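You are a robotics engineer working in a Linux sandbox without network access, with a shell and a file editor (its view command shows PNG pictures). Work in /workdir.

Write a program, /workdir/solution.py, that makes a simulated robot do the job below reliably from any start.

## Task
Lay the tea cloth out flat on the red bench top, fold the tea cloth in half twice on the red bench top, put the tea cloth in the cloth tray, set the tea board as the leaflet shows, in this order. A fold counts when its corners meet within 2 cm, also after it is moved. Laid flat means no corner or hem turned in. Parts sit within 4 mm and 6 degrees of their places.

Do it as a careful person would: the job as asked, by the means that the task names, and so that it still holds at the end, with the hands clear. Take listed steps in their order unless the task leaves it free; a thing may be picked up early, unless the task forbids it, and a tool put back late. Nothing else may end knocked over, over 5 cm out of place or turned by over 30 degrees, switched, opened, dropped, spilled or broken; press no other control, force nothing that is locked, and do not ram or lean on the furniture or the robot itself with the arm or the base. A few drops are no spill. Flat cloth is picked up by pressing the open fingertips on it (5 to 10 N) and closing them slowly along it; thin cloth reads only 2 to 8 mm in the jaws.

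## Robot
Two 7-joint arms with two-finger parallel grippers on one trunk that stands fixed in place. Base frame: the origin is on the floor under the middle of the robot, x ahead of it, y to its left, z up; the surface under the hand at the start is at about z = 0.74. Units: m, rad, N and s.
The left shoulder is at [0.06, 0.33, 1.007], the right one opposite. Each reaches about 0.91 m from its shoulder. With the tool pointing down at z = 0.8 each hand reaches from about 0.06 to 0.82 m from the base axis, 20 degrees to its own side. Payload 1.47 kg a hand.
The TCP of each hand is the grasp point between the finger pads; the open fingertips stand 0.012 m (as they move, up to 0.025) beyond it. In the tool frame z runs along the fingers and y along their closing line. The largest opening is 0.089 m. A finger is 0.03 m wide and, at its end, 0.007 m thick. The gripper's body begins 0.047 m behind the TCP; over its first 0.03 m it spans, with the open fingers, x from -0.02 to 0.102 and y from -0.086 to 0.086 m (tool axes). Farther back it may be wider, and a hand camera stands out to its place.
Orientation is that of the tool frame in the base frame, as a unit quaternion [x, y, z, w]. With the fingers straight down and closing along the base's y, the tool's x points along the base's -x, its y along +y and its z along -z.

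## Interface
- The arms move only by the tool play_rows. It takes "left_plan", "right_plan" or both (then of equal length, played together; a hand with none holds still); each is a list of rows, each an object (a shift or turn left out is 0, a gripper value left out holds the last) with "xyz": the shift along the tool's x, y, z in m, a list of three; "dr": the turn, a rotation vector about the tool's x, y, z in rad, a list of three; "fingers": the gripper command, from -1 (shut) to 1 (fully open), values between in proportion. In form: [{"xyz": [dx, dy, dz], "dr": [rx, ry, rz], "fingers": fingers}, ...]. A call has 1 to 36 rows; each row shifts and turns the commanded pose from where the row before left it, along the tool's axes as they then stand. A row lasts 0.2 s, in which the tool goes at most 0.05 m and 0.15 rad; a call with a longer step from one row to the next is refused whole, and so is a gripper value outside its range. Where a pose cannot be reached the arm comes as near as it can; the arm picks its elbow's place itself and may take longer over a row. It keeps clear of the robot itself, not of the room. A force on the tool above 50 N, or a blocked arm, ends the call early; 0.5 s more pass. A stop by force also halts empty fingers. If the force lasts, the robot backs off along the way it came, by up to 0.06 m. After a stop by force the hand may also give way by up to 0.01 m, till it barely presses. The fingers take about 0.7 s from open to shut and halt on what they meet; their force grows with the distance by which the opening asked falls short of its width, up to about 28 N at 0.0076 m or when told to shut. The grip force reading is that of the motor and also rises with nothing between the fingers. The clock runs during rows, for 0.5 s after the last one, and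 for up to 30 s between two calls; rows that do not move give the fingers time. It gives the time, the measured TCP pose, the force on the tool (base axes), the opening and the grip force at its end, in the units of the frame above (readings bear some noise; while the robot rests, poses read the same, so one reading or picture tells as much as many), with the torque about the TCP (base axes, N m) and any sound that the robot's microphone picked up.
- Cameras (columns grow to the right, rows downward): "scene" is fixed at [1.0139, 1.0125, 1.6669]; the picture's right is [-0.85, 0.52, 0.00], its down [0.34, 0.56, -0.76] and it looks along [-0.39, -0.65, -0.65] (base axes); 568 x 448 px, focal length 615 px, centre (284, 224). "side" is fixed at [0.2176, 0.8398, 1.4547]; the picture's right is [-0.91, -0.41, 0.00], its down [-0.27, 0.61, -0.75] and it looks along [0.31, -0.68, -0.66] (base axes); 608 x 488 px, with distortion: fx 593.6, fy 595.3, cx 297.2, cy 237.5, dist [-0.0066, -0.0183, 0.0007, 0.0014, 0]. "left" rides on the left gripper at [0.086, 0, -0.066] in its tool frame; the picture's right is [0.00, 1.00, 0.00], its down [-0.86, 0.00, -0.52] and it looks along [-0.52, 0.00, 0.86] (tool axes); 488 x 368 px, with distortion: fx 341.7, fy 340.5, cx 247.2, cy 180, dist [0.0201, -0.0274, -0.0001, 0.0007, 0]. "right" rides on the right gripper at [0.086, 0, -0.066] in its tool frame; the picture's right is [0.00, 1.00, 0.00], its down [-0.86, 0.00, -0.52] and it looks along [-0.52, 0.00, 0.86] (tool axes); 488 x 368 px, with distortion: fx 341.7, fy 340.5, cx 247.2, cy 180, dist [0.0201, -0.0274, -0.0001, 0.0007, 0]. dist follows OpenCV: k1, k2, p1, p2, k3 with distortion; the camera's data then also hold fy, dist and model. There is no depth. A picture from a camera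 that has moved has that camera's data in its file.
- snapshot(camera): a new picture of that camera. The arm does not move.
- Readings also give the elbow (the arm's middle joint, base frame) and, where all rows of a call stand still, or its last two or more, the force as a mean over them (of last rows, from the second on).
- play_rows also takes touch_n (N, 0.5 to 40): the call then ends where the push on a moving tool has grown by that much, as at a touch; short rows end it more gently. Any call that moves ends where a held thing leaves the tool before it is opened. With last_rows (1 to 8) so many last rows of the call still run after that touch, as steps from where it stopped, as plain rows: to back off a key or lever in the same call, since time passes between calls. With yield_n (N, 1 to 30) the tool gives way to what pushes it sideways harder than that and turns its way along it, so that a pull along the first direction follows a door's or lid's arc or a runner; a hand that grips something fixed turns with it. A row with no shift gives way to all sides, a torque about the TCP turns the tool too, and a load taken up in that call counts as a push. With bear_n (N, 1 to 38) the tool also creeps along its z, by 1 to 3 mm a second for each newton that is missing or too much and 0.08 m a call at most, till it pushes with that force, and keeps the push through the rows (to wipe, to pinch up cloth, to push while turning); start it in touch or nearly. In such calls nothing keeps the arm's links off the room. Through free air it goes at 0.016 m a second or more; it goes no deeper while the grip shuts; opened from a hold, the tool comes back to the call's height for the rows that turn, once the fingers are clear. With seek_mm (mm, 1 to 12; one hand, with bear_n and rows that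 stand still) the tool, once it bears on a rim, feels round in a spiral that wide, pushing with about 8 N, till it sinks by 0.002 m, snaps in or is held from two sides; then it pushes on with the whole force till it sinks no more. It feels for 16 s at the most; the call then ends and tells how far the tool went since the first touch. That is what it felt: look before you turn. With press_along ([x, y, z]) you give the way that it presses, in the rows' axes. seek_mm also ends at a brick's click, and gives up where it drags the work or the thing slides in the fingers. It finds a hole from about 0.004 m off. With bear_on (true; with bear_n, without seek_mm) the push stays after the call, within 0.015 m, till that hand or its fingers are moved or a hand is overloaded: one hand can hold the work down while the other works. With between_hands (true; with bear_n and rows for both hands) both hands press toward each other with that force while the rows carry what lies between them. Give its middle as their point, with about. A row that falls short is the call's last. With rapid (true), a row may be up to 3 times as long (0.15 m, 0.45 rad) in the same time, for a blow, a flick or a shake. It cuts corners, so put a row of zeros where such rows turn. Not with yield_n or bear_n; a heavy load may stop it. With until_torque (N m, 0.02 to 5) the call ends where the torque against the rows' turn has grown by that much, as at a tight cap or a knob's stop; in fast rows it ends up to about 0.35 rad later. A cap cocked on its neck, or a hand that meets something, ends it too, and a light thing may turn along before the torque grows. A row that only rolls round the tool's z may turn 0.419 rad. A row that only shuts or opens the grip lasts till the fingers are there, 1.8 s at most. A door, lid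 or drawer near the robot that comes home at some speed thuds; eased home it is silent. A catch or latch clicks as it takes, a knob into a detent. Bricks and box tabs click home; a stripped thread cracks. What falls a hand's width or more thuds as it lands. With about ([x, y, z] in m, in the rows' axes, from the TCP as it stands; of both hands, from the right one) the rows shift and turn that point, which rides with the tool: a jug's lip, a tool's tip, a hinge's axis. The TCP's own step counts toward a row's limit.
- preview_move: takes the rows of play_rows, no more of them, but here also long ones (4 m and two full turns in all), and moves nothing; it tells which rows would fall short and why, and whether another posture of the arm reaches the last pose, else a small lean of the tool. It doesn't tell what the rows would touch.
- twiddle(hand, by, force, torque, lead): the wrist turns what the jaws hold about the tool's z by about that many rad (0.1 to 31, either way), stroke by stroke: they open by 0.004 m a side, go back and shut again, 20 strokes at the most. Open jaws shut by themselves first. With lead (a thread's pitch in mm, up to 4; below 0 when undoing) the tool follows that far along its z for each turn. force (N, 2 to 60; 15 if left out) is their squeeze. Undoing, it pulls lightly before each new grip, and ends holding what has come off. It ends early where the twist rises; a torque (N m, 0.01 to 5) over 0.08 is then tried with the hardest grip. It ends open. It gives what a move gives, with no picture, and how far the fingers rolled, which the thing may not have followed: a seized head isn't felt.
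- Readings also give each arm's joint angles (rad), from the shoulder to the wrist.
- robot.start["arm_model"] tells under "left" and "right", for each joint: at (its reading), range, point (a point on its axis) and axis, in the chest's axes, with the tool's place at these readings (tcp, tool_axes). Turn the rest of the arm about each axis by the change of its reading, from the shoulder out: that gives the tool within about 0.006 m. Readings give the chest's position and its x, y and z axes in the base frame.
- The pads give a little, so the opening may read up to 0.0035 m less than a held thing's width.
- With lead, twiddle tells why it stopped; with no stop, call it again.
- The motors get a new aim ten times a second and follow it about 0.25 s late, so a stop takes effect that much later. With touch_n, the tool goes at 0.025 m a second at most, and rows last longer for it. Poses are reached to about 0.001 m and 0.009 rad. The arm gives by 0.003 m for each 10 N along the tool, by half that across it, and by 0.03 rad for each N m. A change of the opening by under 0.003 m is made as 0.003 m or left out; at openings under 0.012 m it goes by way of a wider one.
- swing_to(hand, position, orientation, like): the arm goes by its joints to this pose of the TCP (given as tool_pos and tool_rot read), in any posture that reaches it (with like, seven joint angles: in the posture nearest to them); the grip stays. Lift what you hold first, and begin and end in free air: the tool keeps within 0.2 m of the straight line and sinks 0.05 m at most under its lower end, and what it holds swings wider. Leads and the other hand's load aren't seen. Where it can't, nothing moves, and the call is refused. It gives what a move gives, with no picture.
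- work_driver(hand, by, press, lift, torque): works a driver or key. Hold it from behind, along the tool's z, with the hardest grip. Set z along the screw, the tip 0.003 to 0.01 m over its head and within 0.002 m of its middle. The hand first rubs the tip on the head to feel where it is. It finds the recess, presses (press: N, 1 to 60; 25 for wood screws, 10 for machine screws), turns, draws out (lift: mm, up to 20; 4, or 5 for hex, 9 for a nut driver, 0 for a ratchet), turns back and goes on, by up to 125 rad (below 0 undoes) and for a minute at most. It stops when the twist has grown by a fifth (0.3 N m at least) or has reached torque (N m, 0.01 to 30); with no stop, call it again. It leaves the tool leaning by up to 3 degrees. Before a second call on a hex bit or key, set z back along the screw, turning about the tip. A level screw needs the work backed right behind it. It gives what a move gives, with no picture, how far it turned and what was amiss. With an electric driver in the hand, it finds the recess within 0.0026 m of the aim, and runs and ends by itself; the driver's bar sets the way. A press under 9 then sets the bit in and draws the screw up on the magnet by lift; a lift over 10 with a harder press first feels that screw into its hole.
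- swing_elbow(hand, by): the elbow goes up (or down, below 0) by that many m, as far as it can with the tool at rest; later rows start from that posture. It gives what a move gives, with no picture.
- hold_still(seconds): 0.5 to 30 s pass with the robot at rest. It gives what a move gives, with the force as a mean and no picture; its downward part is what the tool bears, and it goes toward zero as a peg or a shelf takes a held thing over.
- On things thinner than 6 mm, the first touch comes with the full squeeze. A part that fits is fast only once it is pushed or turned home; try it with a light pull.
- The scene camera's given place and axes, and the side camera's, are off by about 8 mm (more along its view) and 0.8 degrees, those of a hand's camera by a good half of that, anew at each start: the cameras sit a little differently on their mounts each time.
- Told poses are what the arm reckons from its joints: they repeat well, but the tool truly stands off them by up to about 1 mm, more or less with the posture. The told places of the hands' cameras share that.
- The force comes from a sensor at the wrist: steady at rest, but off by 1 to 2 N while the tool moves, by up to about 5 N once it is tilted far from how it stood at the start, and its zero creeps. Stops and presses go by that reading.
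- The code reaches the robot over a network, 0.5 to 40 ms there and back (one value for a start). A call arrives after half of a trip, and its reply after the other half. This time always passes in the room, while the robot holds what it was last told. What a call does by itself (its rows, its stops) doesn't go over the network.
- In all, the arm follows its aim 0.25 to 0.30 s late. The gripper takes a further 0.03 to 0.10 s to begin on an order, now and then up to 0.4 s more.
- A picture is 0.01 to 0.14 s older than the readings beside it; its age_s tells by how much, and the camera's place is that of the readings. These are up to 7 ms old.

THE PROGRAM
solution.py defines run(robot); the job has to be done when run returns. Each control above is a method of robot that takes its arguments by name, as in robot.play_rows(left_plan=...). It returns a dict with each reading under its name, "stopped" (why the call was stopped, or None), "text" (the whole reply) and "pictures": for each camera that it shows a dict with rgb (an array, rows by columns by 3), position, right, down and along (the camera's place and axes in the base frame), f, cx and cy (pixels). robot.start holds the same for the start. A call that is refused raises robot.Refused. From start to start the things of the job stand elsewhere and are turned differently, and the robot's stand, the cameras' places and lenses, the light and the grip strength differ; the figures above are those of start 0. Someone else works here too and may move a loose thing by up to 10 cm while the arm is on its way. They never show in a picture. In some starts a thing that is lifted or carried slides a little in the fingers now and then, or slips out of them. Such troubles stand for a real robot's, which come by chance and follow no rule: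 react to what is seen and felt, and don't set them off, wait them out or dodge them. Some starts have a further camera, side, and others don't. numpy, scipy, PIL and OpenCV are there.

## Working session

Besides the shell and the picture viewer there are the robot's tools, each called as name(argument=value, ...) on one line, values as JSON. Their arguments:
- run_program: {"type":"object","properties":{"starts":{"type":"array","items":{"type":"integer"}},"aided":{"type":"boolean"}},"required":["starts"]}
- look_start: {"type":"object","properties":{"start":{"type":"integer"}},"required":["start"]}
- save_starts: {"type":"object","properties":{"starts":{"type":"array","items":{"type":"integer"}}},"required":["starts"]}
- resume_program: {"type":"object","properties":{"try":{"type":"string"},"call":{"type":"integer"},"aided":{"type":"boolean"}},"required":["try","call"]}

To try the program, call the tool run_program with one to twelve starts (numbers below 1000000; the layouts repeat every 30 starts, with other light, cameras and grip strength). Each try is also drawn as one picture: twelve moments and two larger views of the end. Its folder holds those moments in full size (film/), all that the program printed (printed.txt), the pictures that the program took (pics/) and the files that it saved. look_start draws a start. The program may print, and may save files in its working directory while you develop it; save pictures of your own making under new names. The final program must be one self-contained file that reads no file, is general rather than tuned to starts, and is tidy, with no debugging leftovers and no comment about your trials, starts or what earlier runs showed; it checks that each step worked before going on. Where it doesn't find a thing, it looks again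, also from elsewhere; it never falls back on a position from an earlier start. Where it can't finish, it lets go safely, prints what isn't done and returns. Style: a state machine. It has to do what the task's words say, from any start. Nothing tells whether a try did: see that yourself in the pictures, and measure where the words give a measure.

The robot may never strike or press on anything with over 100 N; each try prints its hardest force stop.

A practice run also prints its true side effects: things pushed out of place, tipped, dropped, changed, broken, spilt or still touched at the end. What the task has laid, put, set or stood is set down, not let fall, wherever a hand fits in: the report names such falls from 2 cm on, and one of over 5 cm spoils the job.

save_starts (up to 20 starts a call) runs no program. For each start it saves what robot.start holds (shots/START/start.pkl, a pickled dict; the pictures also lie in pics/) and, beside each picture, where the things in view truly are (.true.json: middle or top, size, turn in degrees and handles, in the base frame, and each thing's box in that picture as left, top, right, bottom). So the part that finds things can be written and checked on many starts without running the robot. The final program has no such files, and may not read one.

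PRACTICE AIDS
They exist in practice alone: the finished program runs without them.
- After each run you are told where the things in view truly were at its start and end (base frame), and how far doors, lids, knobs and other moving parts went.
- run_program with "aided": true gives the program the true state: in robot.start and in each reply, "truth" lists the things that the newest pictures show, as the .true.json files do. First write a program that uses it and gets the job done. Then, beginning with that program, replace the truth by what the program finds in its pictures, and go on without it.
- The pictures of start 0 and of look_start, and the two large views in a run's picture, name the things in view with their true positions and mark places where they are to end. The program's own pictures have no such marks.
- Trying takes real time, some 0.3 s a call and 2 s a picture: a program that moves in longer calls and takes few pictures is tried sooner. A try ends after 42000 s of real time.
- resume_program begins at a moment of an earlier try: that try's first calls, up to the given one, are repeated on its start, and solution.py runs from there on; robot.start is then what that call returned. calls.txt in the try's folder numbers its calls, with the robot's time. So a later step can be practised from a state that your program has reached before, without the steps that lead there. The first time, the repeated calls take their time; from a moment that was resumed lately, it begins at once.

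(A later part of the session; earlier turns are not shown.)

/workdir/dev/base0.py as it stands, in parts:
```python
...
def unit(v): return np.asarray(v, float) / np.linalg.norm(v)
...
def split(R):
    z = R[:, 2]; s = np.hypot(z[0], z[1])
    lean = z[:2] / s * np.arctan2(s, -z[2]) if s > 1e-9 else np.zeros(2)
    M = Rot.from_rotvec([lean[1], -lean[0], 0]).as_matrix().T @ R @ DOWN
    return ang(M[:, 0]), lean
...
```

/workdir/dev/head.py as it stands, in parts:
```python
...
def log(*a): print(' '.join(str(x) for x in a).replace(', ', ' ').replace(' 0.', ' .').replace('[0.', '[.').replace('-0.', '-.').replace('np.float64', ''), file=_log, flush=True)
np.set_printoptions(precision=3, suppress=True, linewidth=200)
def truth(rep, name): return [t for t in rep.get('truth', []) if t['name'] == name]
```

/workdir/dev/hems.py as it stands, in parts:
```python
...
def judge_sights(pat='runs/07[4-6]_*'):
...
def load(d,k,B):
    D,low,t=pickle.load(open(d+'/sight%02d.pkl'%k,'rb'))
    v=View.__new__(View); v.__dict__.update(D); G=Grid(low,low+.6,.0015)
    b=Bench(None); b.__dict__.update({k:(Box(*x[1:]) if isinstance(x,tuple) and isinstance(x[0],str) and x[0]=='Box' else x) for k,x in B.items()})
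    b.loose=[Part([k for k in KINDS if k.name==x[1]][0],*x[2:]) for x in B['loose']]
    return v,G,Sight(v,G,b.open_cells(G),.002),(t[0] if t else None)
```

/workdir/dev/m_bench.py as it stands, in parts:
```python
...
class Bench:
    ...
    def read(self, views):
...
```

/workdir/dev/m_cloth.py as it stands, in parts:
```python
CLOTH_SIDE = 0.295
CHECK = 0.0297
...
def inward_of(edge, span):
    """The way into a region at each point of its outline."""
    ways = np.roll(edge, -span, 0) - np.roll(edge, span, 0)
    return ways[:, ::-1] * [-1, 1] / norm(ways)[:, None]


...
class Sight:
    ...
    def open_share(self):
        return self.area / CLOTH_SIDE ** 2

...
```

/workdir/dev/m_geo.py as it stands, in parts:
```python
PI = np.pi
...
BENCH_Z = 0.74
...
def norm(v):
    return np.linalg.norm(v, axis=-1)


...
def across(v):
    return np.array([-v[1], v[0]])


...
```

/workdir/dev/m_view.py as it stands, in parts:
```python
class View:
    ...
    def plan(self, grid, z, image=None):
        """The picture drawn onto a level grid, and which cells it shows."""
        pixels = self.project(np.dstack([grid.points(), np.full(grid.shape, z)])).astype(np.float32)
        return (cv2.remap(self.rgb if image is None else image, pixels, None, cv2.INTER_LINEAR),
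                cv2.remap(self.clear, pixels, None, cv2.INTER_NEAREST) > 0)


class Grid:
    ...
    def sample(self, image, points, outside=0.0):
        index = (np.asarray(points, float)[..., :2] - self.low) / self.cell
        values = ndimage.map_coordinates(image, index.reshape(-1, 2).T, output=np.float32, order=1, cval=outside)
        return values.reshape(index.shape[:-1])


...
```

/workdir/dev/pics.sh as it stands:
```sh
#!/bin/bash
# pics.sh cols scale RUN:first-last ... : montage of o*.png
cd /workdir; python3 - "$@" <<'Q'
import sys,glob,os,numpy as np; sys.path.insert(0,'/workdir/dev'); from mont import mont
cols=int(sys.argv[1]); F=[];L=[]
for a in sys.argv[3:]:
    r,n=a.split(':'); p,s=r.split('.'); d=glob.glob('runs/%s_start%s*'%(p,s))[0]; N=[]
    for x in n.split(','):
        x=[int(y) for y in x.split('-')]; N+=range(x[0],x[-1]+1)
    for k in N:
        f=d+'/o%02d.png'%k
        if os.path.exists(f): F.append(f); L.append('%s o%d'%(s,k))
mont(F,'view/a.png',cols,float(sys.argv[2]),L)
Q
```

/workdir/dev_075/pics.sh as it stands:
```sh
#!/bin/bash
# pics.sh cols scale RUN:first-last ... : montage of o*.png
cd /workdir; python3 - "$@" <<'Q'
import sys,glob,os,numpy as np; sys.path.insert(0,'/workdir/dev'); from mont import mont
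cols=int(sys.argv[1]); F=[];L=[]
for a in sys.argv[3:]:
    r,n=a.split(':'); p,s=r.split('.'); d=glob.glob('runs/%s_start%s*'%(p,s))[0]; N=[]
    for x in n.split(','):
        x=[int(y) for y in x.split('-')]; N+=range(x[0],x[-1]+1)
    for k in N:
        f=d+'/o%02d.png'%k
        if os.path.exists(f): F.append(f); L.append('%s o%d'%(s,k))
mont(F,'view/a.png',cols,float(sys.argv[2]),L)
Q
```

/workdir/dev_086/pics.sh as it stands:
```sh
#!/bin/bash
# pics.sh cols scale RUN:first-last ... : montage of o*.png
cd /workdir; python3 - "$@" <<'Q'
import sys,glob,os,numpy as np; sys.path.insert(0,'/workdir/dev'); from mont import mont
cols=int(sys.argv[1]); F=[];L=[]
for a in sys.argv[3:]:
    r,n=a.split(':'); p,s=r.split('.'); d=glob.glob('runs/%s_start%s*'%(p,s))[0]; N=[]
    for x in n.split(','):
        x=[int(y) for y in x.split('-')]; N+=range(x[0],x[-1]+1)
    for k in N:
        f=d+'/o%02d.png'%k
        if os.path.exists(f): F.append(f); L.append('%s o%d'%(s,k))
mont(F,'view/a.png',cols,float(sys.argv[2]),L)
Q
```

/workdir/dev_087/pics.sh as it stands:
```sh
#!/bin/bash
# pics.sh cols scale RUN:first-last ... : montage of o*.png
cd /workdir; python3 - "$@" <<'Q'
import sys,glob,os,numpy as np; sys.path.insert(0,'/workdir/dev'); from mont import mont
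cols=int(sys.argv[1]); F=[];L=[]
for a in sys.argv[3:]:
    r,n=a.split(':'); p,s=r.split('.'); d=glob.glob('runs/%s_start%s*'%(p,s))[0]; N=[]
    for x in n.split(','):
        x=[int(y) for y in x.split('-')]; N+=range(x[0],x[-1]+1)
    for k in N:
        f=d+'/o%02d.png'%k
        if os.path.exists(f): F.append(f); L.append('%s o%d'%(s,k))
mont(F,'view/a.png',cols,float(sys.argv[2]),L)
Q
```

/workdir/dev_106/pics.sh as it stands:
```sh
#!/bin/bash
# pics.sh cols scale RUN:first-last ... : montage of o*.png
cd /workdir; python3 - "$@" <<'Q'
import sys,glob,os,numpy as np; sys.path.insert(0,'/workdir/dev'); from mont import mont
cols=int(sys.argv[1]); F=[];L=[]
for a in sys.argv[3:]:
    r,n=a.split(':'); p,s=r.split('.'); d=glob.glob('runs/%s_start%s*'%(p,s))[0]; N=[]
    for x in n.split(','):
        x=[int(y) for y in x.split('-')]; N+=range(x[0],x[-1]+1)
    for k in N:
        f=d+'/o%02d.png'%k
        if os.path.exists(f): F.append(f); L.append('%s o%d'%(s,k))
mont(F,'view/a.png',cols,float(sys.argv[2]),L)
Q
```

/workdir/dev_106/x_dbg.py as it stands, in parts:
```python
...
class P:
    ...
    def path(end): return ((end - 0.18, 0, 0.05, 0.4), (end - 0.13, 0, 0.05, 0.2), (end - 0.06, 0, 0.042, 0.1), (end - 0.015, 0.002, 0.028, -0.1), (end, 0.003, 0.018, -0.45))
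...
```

View /workdir/view/b.png

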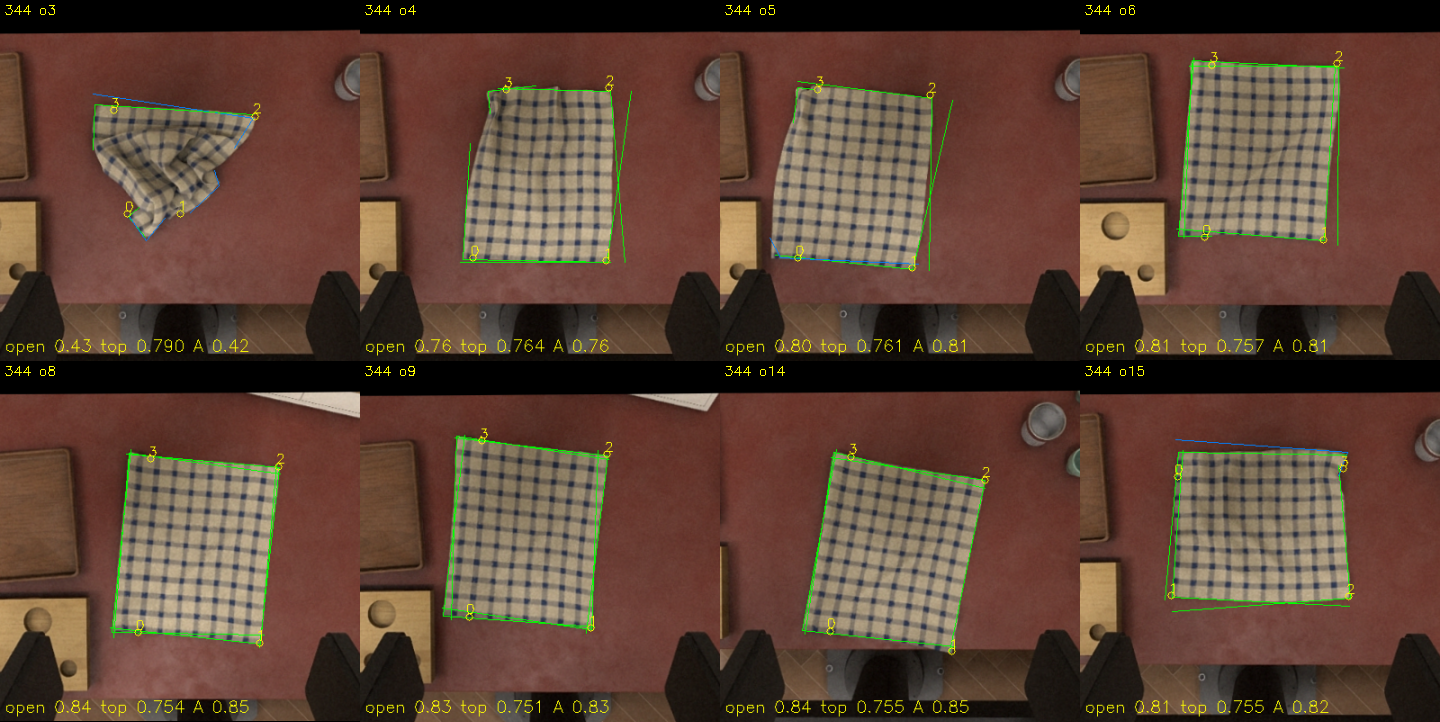

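View /workdir/view/a.png

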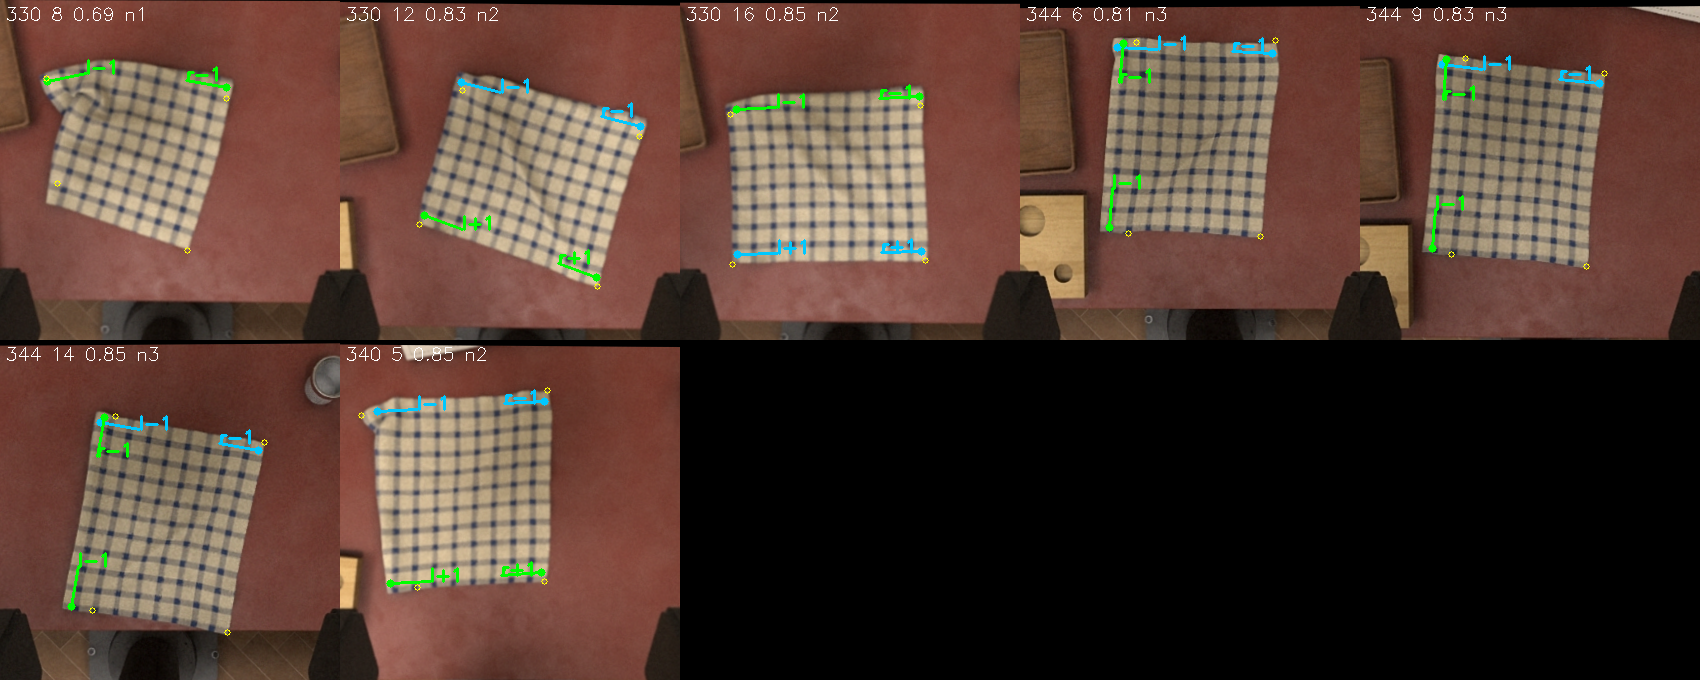

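```bash
cd /workdir; cat dev/hems.py | head -30; cat > dev/phase.py <<'Q'
import sys; sys.path.insert(0,'/workdir/dev')
exec(open('/workdir/dev/hems.py').read())
R=[]
for pre in sys.argv[1:]:
  for d,k,B in judge_sights('runs/%s_*'%pre):
    try: v,G,s,t=load(d,k,B)
    except Exception as e: continue
    if not t or s.open_share()<.78: continue
    light=np.log(v.plan(G,BENCH_Z+.002)[0][...,0]+np.float32(10)); C=np.array(t['own_corners'])[:,:2]
    inw=inward_of(s.edge,9)
    for p,q in zip(s.quad,np.roll(s.quad,-1,0)):
        way=unit(q-p); n=across(way)*np.sign(across(way)@(s.centre-p))
        run=(s.edge-p)@way/norm(q-p); sel=(abs((s.edge-p)@n)<.012)&(run>.12)&(run<.88)
        if sel.sum()<30: continue
        ds=np.arange(.003,.003+CHECK,.001)
        rows=G.sample(light,s.edge[sel][:,None]+ds[:,None]*n); rows=rows-rows.mean(1,keepdims=True)
        z=-(rows*np.exp(2j*PI*ds/CHECK)).mean()/rows.std()
        off=np.sort((C-p)@n)[:2]; short=CLOTH_SIDE-np.ptp(s.middles@n)
        R.append((off.mean()*1000,short*1000,np.angle(z)%(2*PI)/2/PI*CHECK*1000,abs(z),int(d[-3:]),k))
R=np.array(R); np.save('/tmp/phase.npy',R)
good=R[:,0]<4; print('true hems',good.sum(),np.histogram(R[good,2],np.arange(0,31,2))[0], 'amp',np.percentile(R[good,3],[5,25,50]))
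for lo,hi in ((8,20),(20,35),(35,80)):
    m=(R[:,0]>8)&(R[:,1]>lo)&(R[:,1]<=hi); print('tucked',lo,hi,m.sum(),np.histogram(R[m,2],np.arange(0,31,2))[0],'amp',np.percentile(R[m,3],[25,50,75]))
Q
python3 dev/phase.py 107 106 100 099 094 2>&1 | tail; grep -n -B3 -A12 "o10 " runs/107_start333/log.txt | cut -c1-220; grep -n -B8 -A4 "TROUBLE" runs/107_start333/log.txt | cut -c1-220
```

```text
import sys,re; sys.path.insert(0,'/workdir/dev'); from lib import *
exec(src())
def judge_sights(pat='runs/07[4-6]_*'):
    for d in sorted(glob.glob(pat)):
        last=None; st=sorted(glob.glob(d+'/state*.pkl'),key=lambda f:float(f.split('state')[-1][:-4]))
        if not os.path.exists(d+'/log.txt') or len(st)<2: continue
        B=pickle.load(open(st[-1],'rb'))[4]
        for l in open(d+'/log.txt'):
            if l.startswith('>'): last=l.split()[1]
            m=re.match(r'\s+o(\d+) sides',l)
            if m and last=='judge' and os.path.exists(d+'/sight%02d.pkl'%int(m[1])): yield d,int(m[1]),B
def load(d,k,B):
    D,low,t=pickle.load(open(d+'/sight%02d.pkl'%k,'rb'))
    v=View.__new__(View); v.__dict__.update(D); G=Grid(low,low+.6,.0015)
    b=Bench(None); b.__dict__.update({k:(Box(*x[1:]) if isinstance(x,tuple) and isinstance(x[0],str) and x[0]=='Box' else x) for k,x in B.items()})
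    b.loose=[Part([k for k in KINDS if k.name==x[1]][0],*x[2:]) for x in B['loose']]
    return v,G,Sight(v,G,b.open_cells(G),.002),(t[0] if t else None)
true hems 500 [  4 212  20   1   0   0   0   0   0   0   2  16 238   5   2] amp [0.463 0.534 0.545]
tucked 8 20 114 [ 6 55  5  0  0  0  0  0  0  0  0  6 42  0  0] amp [0.37  0.482 0.536]
tucked 20 35 24 [2 8 0 0 0 0 0 0 0 0 0 6 7 1 0] amp [0.306 0.377 0.459]
tucked 35 80 65 [ 3  5  2  4  1  5  4  0  9  2  8  3 13  3  3] amp [0.326 0.448 0.54 ]
137-   held | l [ .586 -.001  .761] w0.0027 | r [ .595 -.15   .761] w0.0024 
138-stretch .14337432363512517 .17802324085189056
139-> judge call 405 t 777.6 wall 1124
140:  o10 sides [297 288 263 288] area .926 cuts [6 8 4 4] dent 14 true (0.93 array([277 295 287 266]) array([409 386]))
141-hem [ 1.    -.021] [7.83  1.787]
142-hem [.029 1.   ] [20.182  .123]
143-hem [-.99   .139] [5.631 1.693]
144-hem [-.034 -.999] [ .02 20.26]
145-hem [ 1.    -.021] [1.787]
146-hem [.029 1.   ] [.123]
147-hem [-.99   .139] [1.693]
148-hem [-.034 -.999] [20.26]
149-> smooth call 409 t 788.2 wall 1132
150-   pulled .050 | l [ .619 -.028  .742] w0.0 | r [ .351 -.244  .742] w0.0 
151-   pulled .014 | l [.357 .011 .74 ] w0.0 | r [ .581 -.24   .74 ] w0.0 
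152-> judge call 429 t 833.8 wall 1210
30-  cup [ .354 -.159] seen lean .00 twists .0 .0 (array([3.8 1.6]) 0 [.74 .778]) t 209.3
31-   carry 30 top .000 w .0436 lean 0 gap .010 [ .354 -.159  .791  3.666] [ .72  -.32   .781  3.157]
32-   hover [ .2 -.3]
33-> clear call 154 t 231.9 wall 225
34-relay cup left [ .393 -.043] [.42 .8 ]
35-   carry 60 top .022 w .0432 lean 0 gap .010 [.501 .682 .813 3.815] [.42  .8   .781 4.059]
36-SHORT left [.42  .8   .789 4.059 .    .   ] [ .441  .775  .803 -2.281 -.009  .   ] [-3.061 -1.457 1.564 1.623 1.449 1.573 -.682]
37-   CARRY FAILED .0432 [ .441  .775  .803 -2.281 -.009  .   ] 263.2
38:TROUBLE the left hand fell short [.443 .774 .832] [ .491 -.453  1.08 ] call 168
39-SHORT left [ .443  .774  .9   -2.288 -.004  .   ] [ .443  .774  .832 -2.288 -.004  .   ] [-3.063 -1.316 1.618 1.611 1.312 1.515 -.667]
40:TROUBLE in let_go the left hand fell short
41-SHORT left [ .443  .774  .882 -2.288 -.004  .   ] [ .444  .772  .866 -2.288 -.004  .   ] [-3.061 -1.222 1.621 1.592 1.218 1.517 -.639]
42-> survey call 188 t 295.0 wall 282
43-straighten right [ .307 -.129 -.55 ] [ .488 -.455  1.081]
44-survey 8 0
```

```bash
cd /workdir; cat dev/m_parts.py; sed -n 1,29p runs/107_start333/log.txt | cut -c1-150 | grep -v hover
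```

```text
# The place of a part on the board: its recess, the level of its foot, and that of the rim it passes.
Seat = namedtuple("Seat", "kind recess base rim")
SEATS = (Seat(POT, 0, 0.012, BOARD_TOP), Seat(STRAINER, 0, 0.0375, 0.074), Seat(LID, 0, 0.07, 0.0825),
         Seat(CADDY, 1, 0.012, BOARD_TOP), *(Seat(CUP, recess, 0.012, BOARD_TOP) for recess in (2, 3, 4, 5)))
LEANS = (0, 0.15, -0.15, 0.3, -0.3, 0.45, -0.45, 0.6)


def grip_pose(kind, at, base, yaw, lean):
    """The pose that holds an upright part. The hand leans about its closing line, away from the camera's side."""
    height = base + kind.grip + tip_length(kind.width) * np.cos(lean) + 0.013 * abs(np.sin(lean)) * (kind.height - kind.grip < 0.015)
    pose = np.r_[above(at, height), yaw, -lean * heading(yaw)]
    pose[:2] -= np.clip(height - base - kind.height + 0.004, 0, None) * np.tan(lean) * -heading(yaw)
    return pose


def in_reach(hand, pose):
    return 0.18 < wrist_distance(hand, pose) < 0.636 and abs(twist(hand, pose, pose[3])) < 2.45


class Parts:
    """Moves the parts of the tea set."""

    def __init__(self, arms, bench):
        self.arms, self.bench = arms, bench

    def best_pose(self, hand, poses, width, skip):
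        """The cost and the pose of the best of those poses that are in reach and have room."""
        other = {OTHER[hand]: self.arms.rest[OTHER[hand]]}
        poses = [pose for pose in poses if in_reach(hand, pose) and arm_gap({hand: pose, **other}) > 0.03]
        if not poses:
            return np.inf, None
        gaps = self.bench.gaps(poses, width, skip)
        strain = np.array([abs(twist(hand, pose, pose[3])) for pose in poses])
        costs = np.where(gaps > 0.001, 100 * np.maximum(0.018 - gaps, 0) + 0.05 * strain + np.maximum(strain - 2, 0), np.inf)
        return costs.min(), poses[np.argmin(costs)]

    def holding(self, hand, part, at, base, lean, play):
        """The best pose to hold a part at a place, with the jaws wider than it by some play."""
        poses = [grip_pose(part.kind, at, base, easy_yaw(hand, at) + turn, lean) for turn in np.linspace(-2.4, 2.4, 25)]
        return self.best_pose(hand, poses, part.kind.width + play, [part])

    def plan(self, hand, part, at, base, play):
        """The cost, lean and both end poses of a carry."""
        best = (np.inf, 0, None, None)
        for lean in LEANS:
            if 2 * abs(lean) < best[0]:
                (first, start), (second, end) = (self.holding(hand, part, *place, lean, room)
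                                                 for place, room in (((part.at, part.base), 0.02), ((at, base), play)))
                best = min(best, (first + second + 2 * abs(lean), lean, start, end), key=lambda option: option[0])
        return best

    def route(self, hand, end, shape, margin, floor, skip=(), lean=None):
        """The lowest short way to a pose that clears all things. With a lean, it keeps a part upright."""
        start = self.arms.pose(hand)
        ends = np.array([start, end])
        ends[:, 3] = [twist(hand, pose, pose[3]) for pose in ends]
        middle, length = ends[:, :2].mean(0), norm(ends[1, :2] - ends[0, :2])
        side = across(unit(ends[1, :2] - ends[0, :2]))
        share = np.linspace(0, 1, 4 + int(length / 0.015))[:, None]
        best = (np.inf, None)
        for bow in sorted(np.arange(-0.3, 0.31, 0.03), key=abs):
            for skew in (1, 0.5, 2):
                poses = ends[0] + share * (ends[1] - ends[0])
                poses[:, :2] += bow * side * np.sin(PI * share ** skew)
                cost = norm(np.diff(poses[:, :2], axis=0)).sum()
                if cost >= best[0] or abs(bow) > length:
                    continue
                poses[:, 3] += [easy_yaw(hand, pose) for pose in poses]
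                if lean is not None:
                    poses[:, 4:] = [-lean * heading(yaw) for yaw in poses[:, 3]]
                    poses[:, 2] = floor
                centres = placed(poses, shape)
                distances, heights = self.bench.surroundings(centres, skip)
                room = shape[:, 3:] + margin * (heights < 0.125)
                over = (shape[:, 3:] + max(margin, 0.01)) * np.sqrt(np.maximum(1 - (distances.clip(0) / room) ** 2, 0))
                lifts = np.where(distances < room, BENCH_Z + heights + over - centres[..., 2:], 0)
                lifts = ndimage.maximum_filter1d(lifts.max((1, 2)).clip(0), 3)
                poses[:, 2] += lifts
                cost += 15 * lifts.max() + 15 * lifts.mean() + 5 * np.maximum(0.33 - reach(hand, poses), 0).mean()
                cost += 2 * np.mean(self.bench.inset(poses) < 0.03) * (lean is not None)
                if cost < best[0] and all(in_reach(hand, pose) for pose in poses[1:-1:2]):
                    best = (cost, poses)
        if best[1] is None:
            raise Trouble("the %s hand has no free way" % hand)
        return best[1]

    def retire(self, hand):
        arms = self.arms
        if norm(arms.pose(hand)[:3] - arms.rest[hand][:3]) > 0.03:
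            arms.move({hand: [*self.route(hand, arms.rest[hand], hand_shape(OPEN), 0.02, 0)[2:-1:2], arms.rest[hand]]})
        arms.park([hand])

    def travel(self, hand, pose, width):
        """Takes an empty hand to a pose, with the other one out of the way."""
        self.retire(OTHER[hand])
        self.arms.move({hand: [*self.route(hand, pose, hand_shape(OPEN), 0.02, 0)[2:-1:2], pose]}, width=width)

    def inspect(self, hand, at, base, yaw):
        """Looks at a place from near by. Returns the parts that show."""
        options = [(abs(turn) + 10 * (distance - 0.2), view_pose(above(at, base + 0.04), distance, yaw + turn, 0.35, hand))
                   for distance in (0.2, 0.26, 0.34) for turn in np.arange(-2.4, 2.5, 0.6)]
        for _, pose in sorted(options, key=lambda option: option[0]):
            if in_reach(hand, pose) and self.bench.gaps([pose], OPEN)[0] > 0.03:
                self.travel(hand, pose, OPEN)
                return find_parts(self.arms.view(hand), base)
        raise Trouble("the %s hand cannot look at a part" % hand)

    def locate(self, hand, part, yaw):
        """Finds the place of a part anew from near by, if need be from several sides."""
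        for turn in (0, 1.2, -1.2, 0):
            seen = [other.at for other in self.inspect(hand, part.at, part.base, yaw + turn)
                    if other.kind is part.kind and norm(other.at - part.at) < 0.03]
            if seen:
                moved, part.at = norm(seen[0] - part.at), seen[0]
                if moved < 0.015:
                    return
        raise Trouble("the %s is not where it was" % part.kind.name)

    def take(self, hand, part, at, base, play):
        """Takes a part for a carry. Returns the lean and the pose at the carry's end."""
        arms, kind = self.arms, part.kind
        start = self.plan(hand, part, at, base, play)[2]
        self.locate(hand, part, easy_yaw(hand, part.at) if start is None else start[3])
        _, lean, start, end = self.plan(hand, part, at, base, play)
        if start is None:
            raise Trouble("the %s cannot be taken" % kind.name)
        dbg(part_error, arms, part, "seen lean %.2f twists %.1f %.1f" % (lean, twist(hand, start, start[3]), twist(hand, end, end[3])))
        over = start + [0, 0, kind.height - kind.grip + 0.015, 0, 0, 0]
        self.travel(hand, over + [0, 0, 0.04, 0, 0, 0], kind.width + 0.02)
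        if arms.move({hand: [over, start]}, step=0.005, touch_n=6):
            arms.shift([hand], [0, 0, 0.07], rapid=False)
            raise Trouble("the hand met something over the " + kind.name)
        arms.grip([hand], 0)
        if abs(arms.width(hand) - kind.width + 0.001) > 0.005:
            dbg(log, "width", arms.width(hand))
            self.let_go(hand, kind.width + 0.02)
            raise Trouble("the grip on the %s is not right" % kind.name)
        return lean, end

    def let_go(self, hand, width):
        self.arms.grip([hand], width)
        self.arms.shift([hand], [0, 0, 0.05], step=0.025, rapid=False)

    def carry(self, hand, part, lean, end, rim, skip=()):
        """Carries a part low over the bench till it hangs over the rim of its place."""
        arms, kind = self.arms, part.kind
        start = arms.pose(hand)
        shape = hand_shape(kind.width)
        bottom = above(part.at, part.base + 0.004) - start[:3] + np.c_[(kind.radius - 0.004) * FAN[::4], np.zeros(8)]
        shape = np.vstack([shape, np.c_[bottom @ rotation(start), np.full(8, 0.004)]])
        floor = start[2] - part.base + 0.01
        margin = np.clip(self.bench.gaps([start, end], kind.width, [part, *skip]).min() - 0.004, 0.002, 0.01)
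        poses = self.route(hand, end, shape, margin, floor, [part, *skip], lean)
        hover = np.r_[end[:2], floor + rim - 0.002, end[3:]]
        poses[-1, 2] = max(poses[-1, 2], hover[2])
        dbg(log, "   carry", len(poses), "top %.3f" % (poses[:, 2].max() - floor), "w", arms.width(hand), "lean", lean, "gap %.3f" % margin, poses[np.argmax(poses[:, 2])][:4], end[:4])
        arms.move({hand: [*poses, hover]}, step=0.02)

    def lower(self, hand, pose):
        """Lowers a part till it bears on something. Returns how far above the pose that is."""
        arms = self.arms
        for _ in range(2):
            arms.move({hand: np.r_[pose[:2], arms.pose(hand)[2] - 0.001, pose[3:]]}, step=0.005, touch_n=4)
        dbg(log, "   hover", (arms.pose(hand) - pose)[:2] * 1000)
        arms.move({hand: pose - [0, 0, 0.025, 0, 0, 0]}, step=0.003, touch_n=4)
        return arms.pose(hand)[2] - pose[2]

    @contextmanager
    def holding_on(self, hand, kind):
        """Lets go of a part after a carry; if that went wrong, it is first lowered where it hangs."""
        try:
            yield
        except Trouble:
            dbg(log, "   CARRY FAILED", self.arms.width(hand), self.arms.pose(hand), self.arms.last["time"])
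            if self.arms.width(hand) > kind.width - 0.008:
                self.arms.shift([hand], [0, 0, BENCH_Z + 0.02 - self.arms.pose(hand)[2]], step=0.004, touch_n=4)
            raise
        finally:
            self.let_go(hand, kind.width + 0.009)

    def relay(self, hand, part, at):
        """Stands a part at another place of the bench."""
        lean, end = self.take(hand, part, at, 0.0, 0.02)
        with self.holding_on(hand, part.kind):
            self.carry(hand, part, lean, end, 0.0)
            self.lower(hand, end)
        part.at, part.base = at, 0.0

    def seat(self, part, seat):
        """Sets a part into its place on the board, or else stands it back where it was."""
        arms, bench = self.arms, self.bench
        at = bench.place_of(seat)
        lean, end = self.take("left", part, at, seat.base, 0.008)
        start = arms.pose("left")
        with self.holding_on("left", part.kind):
            self.carry("left", part, lean, end, seat.rim)
            short = self.lower("left", end)
            dbg(log, "   SEAT", part.kind.name, "dz %.4f" % short, (arms.pose("left")[:2] - end[:2]) * 1000)
            if short > 0.002:
                arms.play({"left": [{}] * 3}, bear_n=8, seek_mm=4, press_along=(rotation(end).T @ [0, 0, -1]).tolist())
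                short = arms.pose("left")[2] - end[2]
                dbg(log, "   SEEK dz %.4f" % short, (arms.pose("left")[:2] - end[:2]) * 1000)
            if short > 0.002:
                arms.shift(["left"], [0, 0, seat.rim + 0.008 - seat.base], step=0.01)
                self.carry("left", Part(part.kind, at, seat.rim + 0.008), lean, start, 0.0, [part])
                self.lower("left", start)
        if not -0.007 < short <= 0.002:
            raise Trouble("the %s does not go into its place" % part.kind.name)
        part.at, part.base = at, seat.base
        bench.loose.remove(part)
        bench.seated[seat] = part

    def review_board(self):
        """Looks where the board is, whether the parts on it are in their places, and whether others stand on it."""
        bench = self.bench
        self.travel("left", bench.board_pose(0.36), OPEN)
        view = self.arms.view("left")
        bench.take_board(fit_board([view], bench.board, self.arms.mounts["left"], False)[0])
        dbg(save_board, self, view)
        for recess in {seat.recess for seat in bench.seated}:
            seat = max((seat for seat in bench.seated if seat.recess == recess), key=lambda seat: seat.base)
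            at = bench.place_of(seat)
            looks = chain([find_parts(view, seat.base)], (self.inspect("left", at, seat.base, easy_yaw("left", at) + turn) for turn in (0, 1.5, -1.5)))
            if not any(part.kind is seat.kind and norm(part.at - at) < 0.005 for parts in looks for part in parts):
                print("the %s is not in its place" % seat.kind.name)
                dbg(log, "NOT IN PLACE", seat.kind.name, seat.recess)
                del bench.seated[seat]
        return view

    def strays(self, view, seat):
        """The parts for a seat that stand on the board without having been set there."""
        bench = self.bench
        parts = [part for part in find_parts(view, seat.base) if norm(part.at - bench.place_of(seat)) < 0.008]
        parts += [part for part in find_parts(view, BOARD_TOP) if bench.board.distance(part.at) < 0
                  and all(norm(part.at - other.at) > 0.025 for other in parts + list(bench.seated.values()))]
        return [part for part in parts if part.kind is seat.kind]

    def move_aside(self, part, cost):
        """Stands a part at the free place with the least cost, by the hand that does it best, if one can."""
        bench = self.bench
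        places = MAP.points()[::4, ::4].reshape(-1, 2)
        places = places[bench.inset(places) > 0.05]
        distances, heights = bench.surroundings(places, [part])
        room = (distances - np.where(heights > 0.066, 0.05, 0)).min(-1)
        costs = np.where(room > 0.05, cost(places) + 5 * np.maximum(0.07 - room, 0), np.inf)
        best = (np.inf, None, None)
        for hand in HANDS:
            if any(np.isfinite(self.holding(hand, part, part.at, part.base, lean, 0.02)[0]) for lean in LEANS):
                own = np.where(abs(reach(hand, places) - 0.485) < 0.215, costs, np.inf)
                for index in np.argsort(own)[:120:8]:
                    if own[index] < best[0]:
                        effort = self.plan(hand, part, places[index], 0.0, 0.02)[0] + 20 * max(0.3 - reach(hand, part.at), 0)
                        best = min(best, (own[index] + effort, hand, places[index]), key=lambda option: option[0])
                        if np.isfinite(effort):
                            break
        if best[1] is None:
            return False
        dbg(log, "relay", part.kind.name, best[1], part.at, best[2])
        self.relay(best[1], part, best[2])
        return True

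    def bring_near(self, part, seat):
        """Stands a part elsewhere on the bench if it is on the board, where it may be tilted, or if the left
        hand cannot take it to its place. Returns whether it did."""
        if (not part.base and 0.28 < reach("left", part.at) < 0.7
                and np.isfinite(self.plan("left", part, self.bench.place_of(seat), seat.base, 0.008)[0])):
            return False
        if not self.move_aside(part, lambda places: norm(places - part.at) + 10 * np.maximum(abs(reach("left", places) - 0.48) - 0.14, 0)
                               + 10 * np.maximum(self.arms.rest["right"][1] + 0.33 - places[:, 1], 0) + (norm(places - part.at) < 0.05)):
            raise Trouble("the %s is out of reach" % part.kind.name)
        return True
clock 07:17:58
> wake call 0 t .0 wall 0
straighten right [ .429 -.15  -.654] [ .488 -.455  1.082]
survey 8 0
zone [ .46  -.135] near .275 far .65 parts 8
> clear call 54 t 69.0 wall 66
relay caddy right [ .701 -.098] [ .72 -.12]
  caddy [ .699 -.099] seen lean .00 twists .0 .0 (array([3.5 .4]) 0 [.74 .804]) t 74.9
   carry 5 top .000 w .0436 lean 0 gap .010 [ .7   -.098  .809  3.493] [ .72  -.12   .799  3.45 ]
> clear call 70 t 93.3 wall 89
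relay lid left [.396 .148] [.36 .18]
   carry 7 top .000 w .0176 lean 0 gap .010 [.393 .146 .794 2.636] [.36  .18  .784 2.678]
> clear call 87 t 119.4 wall 111
relay strainer right [ .607 -.192] [ .72 -.22]
  strainer [ .606 -.194] seen lean .00 twists .0 .0 (array([2.6 .4]) 0 [.74 .785]) t 127.2
   carry 11 top .000 w .0576 lean 0 gap .010 [ .606 -.193  .808  3.386] [ .72  -.22   .798  3.307]
> clear call 104 t 145.9 wall 138
relay pot left [.491 .115] [.36 .28]
   carry 17 top .000 w .0576 lean 0 gap .010 [.488 .115 .806 2.675] [.36  .28  .796 2.976]
> clear call 121 t 174.5 wall 164
relay cup left [ .562 -.005] [.38 .38]
   carry 32 top .033 w .0432 lean 0 gap .010 [.498 .162 .825 2.775] [.38  .38  .781 3.297]
> clear call 137 t 202.9 wall 195
relay cup right [ .354 -.159] [ .72 -.32]
```

```bash
cd /workdir; bash dev/pics.sh 4 0.9 107.333:8-11; sed -n 408,432p runs/107_start333/calls.txt | cut -c1-200; python3 - <<'Q'
import glob,re
n=bad=0
for d in sorted(glob.glob('runs/*')):
    try: L=open(d+'/log.txt').read().split('\n')
    except: continue
    last=None;prev=None;act=None
    for l in L:
        if l.startswith('>'):
            s=l.split()[1]
            if s!='judge': act=s
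            last=s
        m=re.search(r'(o\d+) sides.*area +([\d.]+)',l)
        if m and last=='judge':
            a=float(m[2])
            if act=='smooth' and prev:
                n+=1
                if a<prev-.07: print(d,m[1],prev,a)
            prev=a
print(n)
Q
```

```text
408 783.4 s snapshot
409 788.2 s play_rows
410 793.1 s play_rows
411 794.2 s hold_still
412 796.2 s play_rows
413 797.3 s hold_still
414 799.2 s play_rows
415 801.8 s play_rows
416 803.7 s play_rows
417 805.2 s play_rows
418 806.4 s play_rows
419 810.9 s play_rows
420 816.5 s play_rows
421 817.5 s hold_still
422 819.5 s play_rows
423 820.5 s hold_still
424 822.5 s play_rows
425 823.8 s play_rows
426 825.9 s play_rows
427 827.3 s play_rows
428 829.2 s play_rows
429 833.8 s play_rows
430 837.9 s play_rows
431 838.9 s hold_still
432 838.9 s snapshot
runs/076_start227 o9 0.862 0.759
runs/087_start270 o6 0.892 0.144
runs/087_start274 o9 0.948 0.866
runs/087_start286 o19 0.89 0.538
runs/087_start288 o6 0.907 0.18
runs/087_start288 o15 0.848 0.709
runs/107_start333 o11 0.926 0.165
256
```

View /workdir/view/a.png

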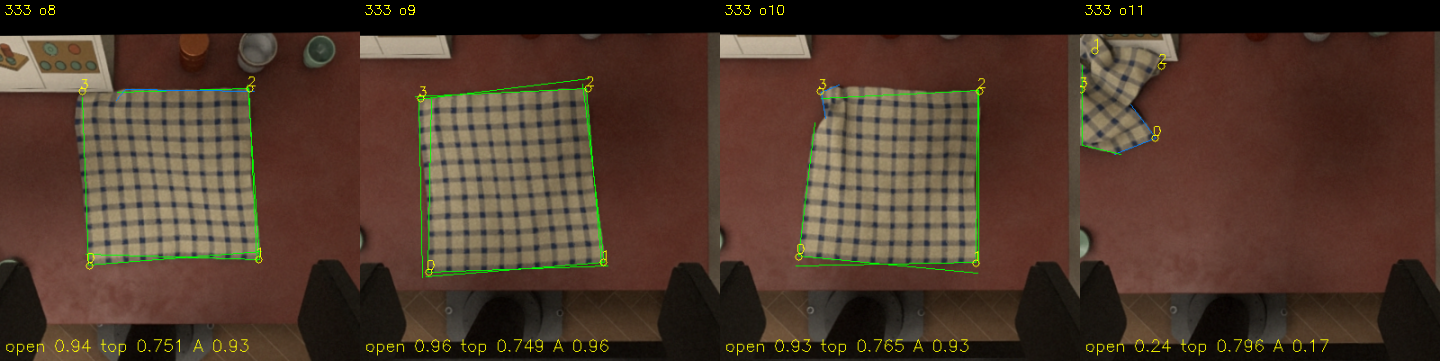

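```bash
cd /workdir; python3 dev/stows.py 107 106 100 099 094 087 | cut -c1-200 | tail -50
```

```text
107.332   64  11-> 13  before  -1,  2|   4,  4|   7, -4|  change   0,  0|   1,  0|   1, -2|  after  -1,  2|   5,  4|   8, -6| z 5.0
107.334   77  14-> 16  before   3,  1|   6,  1|  -4, -7|  change  -2, -5|  -2,  0|  14, 10|  after   1, -4|   4,  1|  11,  3| z 10.0
107.336   13   7-> 11  before   1,  1|   6,  1|   4, -3|  change  -5, -5|  -2,  1|   2,  2|  after  -4, -4|   4,  2|   6, -1| z -3.0
107.338   72   7-> 21  before   3, -2|   5,  1|   1,  1|  change  -5, -2|   0,  0|  15,  6|  after  -2, -4|   5,  2|  16,  7| z 5.0
107.339   74   5->  9  before   0, -2|   3, -2|  -1, -3|  change  -2, -4|   0,  1|   4,  3|  after  -2, -6|   3, -1|   3,  0| z 5.0
107.340   71  17-> 17  before   2,  2|   1,  2|  -2, -5|  change  -4, -2|  -2,  1|  -1, -2|  after  -2,  0|  -1,  3|  -3, -7| z 15.0
107.342   38  12-> 19  before   3,  2|   8,  1|   2, -4|  change  -1, -1|  -2,  0|  14,  9|  after   2,  1|   6,  1|  16,  5| z 11.0
107.343   71   5-> 31  before   4, -1|   3, -1|   1, -2|  change -19,-13|   3,  3|   6,  9|  after -15,-14|   6,  2|   7,  7| z 3.0
107.345   84   7->  7  before   2, -1|   6, -1|   2, -3|  change  -4, -2|  -2, -2|  -1, -2|  after  -2, -3|   4, -3|   1, -5| z 5.0
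100.311   71  14->  9  before   3, -3|  -8,  0|  -9, -8|  change  -2, -1|   5,  4|   6,  7|  after   0, -4|  -3,  3|  -3, -1| z 5.0
100.319   74  17-> 18  before   2, -4|   6,  1|  -2,-10|  change  -1, -1|   3,  0|   2,  3|  after   0, -5|   9,  1|   0, -7| z 17.0
100.323   76  50-> 54  before   8, 11|  42,-23|   6, 12|  change  -8,-12|  -2,-10|  -7,-10|  after  -1, -1|  40,-34|  -1,  2| z 3.0
100.324   83  32-> 25  before   3,  4|   8,  8|   3,-24|  change  -6, -3|   9,  7|  14, 20|  after  -3,  1|  17, 15|  17, -4| z 8.0
100.327   90  14-> 13  before   0,  2|  -3, -1|  -5,-10|  change  -2, -2|   2,  2|   4, -1|  after  -2,  0|  -1,  1|  -1,-11| z 6.0
100.328   26  11->  7  before   3,  1|   0,  0|  -3, -7|  change  -2, -1|   1,  0|   1,  1|  after   1,  0|   1,  0|  -3, -5| z 4.0
099.287   32  11-> 17  before   3,  1|   2, 11|  -1,  2|  change -10, -3|   0,  1|   3,  6|  after  -7, -2|   2, 12|   3,  8| z 5.0
087.276  266  10-> 12  before   2,  1|   3,  8|   2, -1|  change  -7,-11|  -7,-13|   2, -8|  after  -5,-10|  -4, -5|   4, -9| z 5.0
087.278   23  10->196  before  -1,  1|   3,  8|   1, -2|  change -18, -8| 150, 76| 161, 70|  after -19, -7| 153, 84| 162, 68| z 5.0
087.283  343  19-> 24  before   6, 18|   2,  1|   3, 11|  change  -8, -6|  -7,-10|  -2,  2|  after  -2, 12|  -5, -9|   1, 13| z 8.0
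087.284   15  15-> 35  before   3,  0|   3,  8|  -1, -7|  change  -5, -5|  -3, -4|  -3,-21|  after  -2, -6|   0,  4|  -3,-28| z 22.0
087.287  294  11-> 41  before   3,  1|   2, 11|  -1,  2|  change -22,-30|  -1, -7|   0, -1|  after -19,-29|   1,  4|   0,  1| z -12.0
087.288  272  31-> 22  before  14,-20| -11, -3| -13, -9|  change -25,  1|   1, -2|  -2, -1|  after -11,-20| -10, -5| -14,-10| z 6.0
087.290  296   9-> 12  before   0, -1|   1,  5|  -1, -3|  change  -3, -7|  -3,-15|  10, -2|  after  -3, -8|  -2,-10|   9, -5| z 5.0
[[-5.0, -3.2], [-0.2, 0.2], [1.9, 1.5]] [[7.0, 6.4], [30.9, 16.8], [32.5, 16.1]]
```

```bash
cd /workdir; ls -d runs/08[89]_* runs/09[0-9]_*; for d in runs/08[89]_* runs/09[0-9]_*; do echo "$d $(ls $d/o*.png 2>/dev/null| wc -l) $(grep -o 'max3d [0-9]*' $d/log.txt | cut -d' ' -f2 | tr '\n' ' ')"; done
```

```text
runs/088_start255
runs/089_start287
runs/090_start287
runs/091_start287
runs/092_start287
runs/093_start287
runs/094_start287
runs/095_start287
runs/096_start287
runs/097_start287
runs/098_start287
runs/099_start287
runs/088_start255 7 297 33 22 22 30 
runs/089_start287 7 11 11 24 24 24 24 24 
runs/090_start287 7 11 11 31 229 128 134 
runs/091_start287 8 11 25 26 25 21 21 23 23 
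runs/092_start287 8 11 12 12 13 19 19 18 18 
runs/093_start287 5 11 15 14 14 23 
runs/094_start287 7 11 14 91 19 28 104 37 
runs/095_start287 9 11 11 10 24 28 30 32 31 30 
runs/096_start287 8 11 11 11 11 15 21 20 19 
runs/097_start287 8 11 12 11 11 13 16 17 16 
runs/098_start287 7 11 19 25 24 23 22 19 
runs/099_start287 7 11 11 11 14 16 16 17 
```

```bash
cd /workdir; bash dev/pics.sh 8 0.5 092.287:1-8 096.287:1-8 097.287:1-8 099.287:1-7; grep -E "^(variant|\{|[a-z ]*max2d)" runs/09[2679]_start287/log.txt | cut -c6-150
```

```text
092_start287/log.txt:      max2d 11 max3d 11 [[-1 -4 3] [0 7 2] [-2 -2 7] [2 -3 1]] top .764
092_start287/log.txt:variant 1
092_start287/log.txt:shut max2d 9 max3d 12 [[-3 -4 9] [3 4 4] [-3 -2 13] [2 2 3]] top .769
092_start287/log.txt:laid max2d 11 max3d 12 [[-5 2 20] [5 -2 16] [-2 2 25] [2 -1 14]] top .78
092_start287/log.txt:free max2d 11 max3d 13 [[-3 2 10] [4 -4 6] [-2 5 14] [2 -3 6]] top .77
092_start287/log.txt:stroked max2d 19 max3d 19 [[-5 -1 7] [4 -8 6] [1 12 6] [-1 -4 6]] top .77
092_start287/log.txt:pressed max2d 19 max3d 19 [[-5 -1 6] [4 -7 6] [1 12 9] [-1 -3 5]] top .77
092_start287/log.txt:patted max2d 18 max3d 18 [[-4 -1 7] [4 -8 6] [1 11 6] [-1 -3 6]] top .77
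092_start287/log.txt:      max2d 18 max3d 18 [[-4 -1 7] [4 -8 6] [1 11 6] [-1 -3 6]] top .77
096_start287/log.txt:      max2d 11 max3d 11 [[-1 -4 3] [0 7 2] [-2 -2 7] [2 -3 1]] top .764
096_start287/log.txt:variant 0
096_start287/log.txt:      max2d 18 max3d 19 [[3 -3 20] [-3 8 21] [-1 6 22] [0 -10 27]] top .767
097_start287/log.txt:      max2d 11 max3d 11 [[-1 -4 3] [0 7 2] [-2 -2 7] [2 -3 1]] top .764
097_start287/log.txt:variant 1
097_start287/log.txt:      max2d 16 max3d 16 [[3 -4 18] [-3 8 18] [-2 4 21] [1 -8 22]] top .768
099_start287/log.txt:variant 1
099_start287/log.txt:      max2d 11 max3d 11 [[-1 -4 3] [0 7 2] [-2 -2 7] [2 -3 1]] top .764
099_start287/log.txt:      max2d 17 max3d 17 [[3 -3 8] [-2 8 6] [1 5 12] [-2 -9 7]] top .766
```

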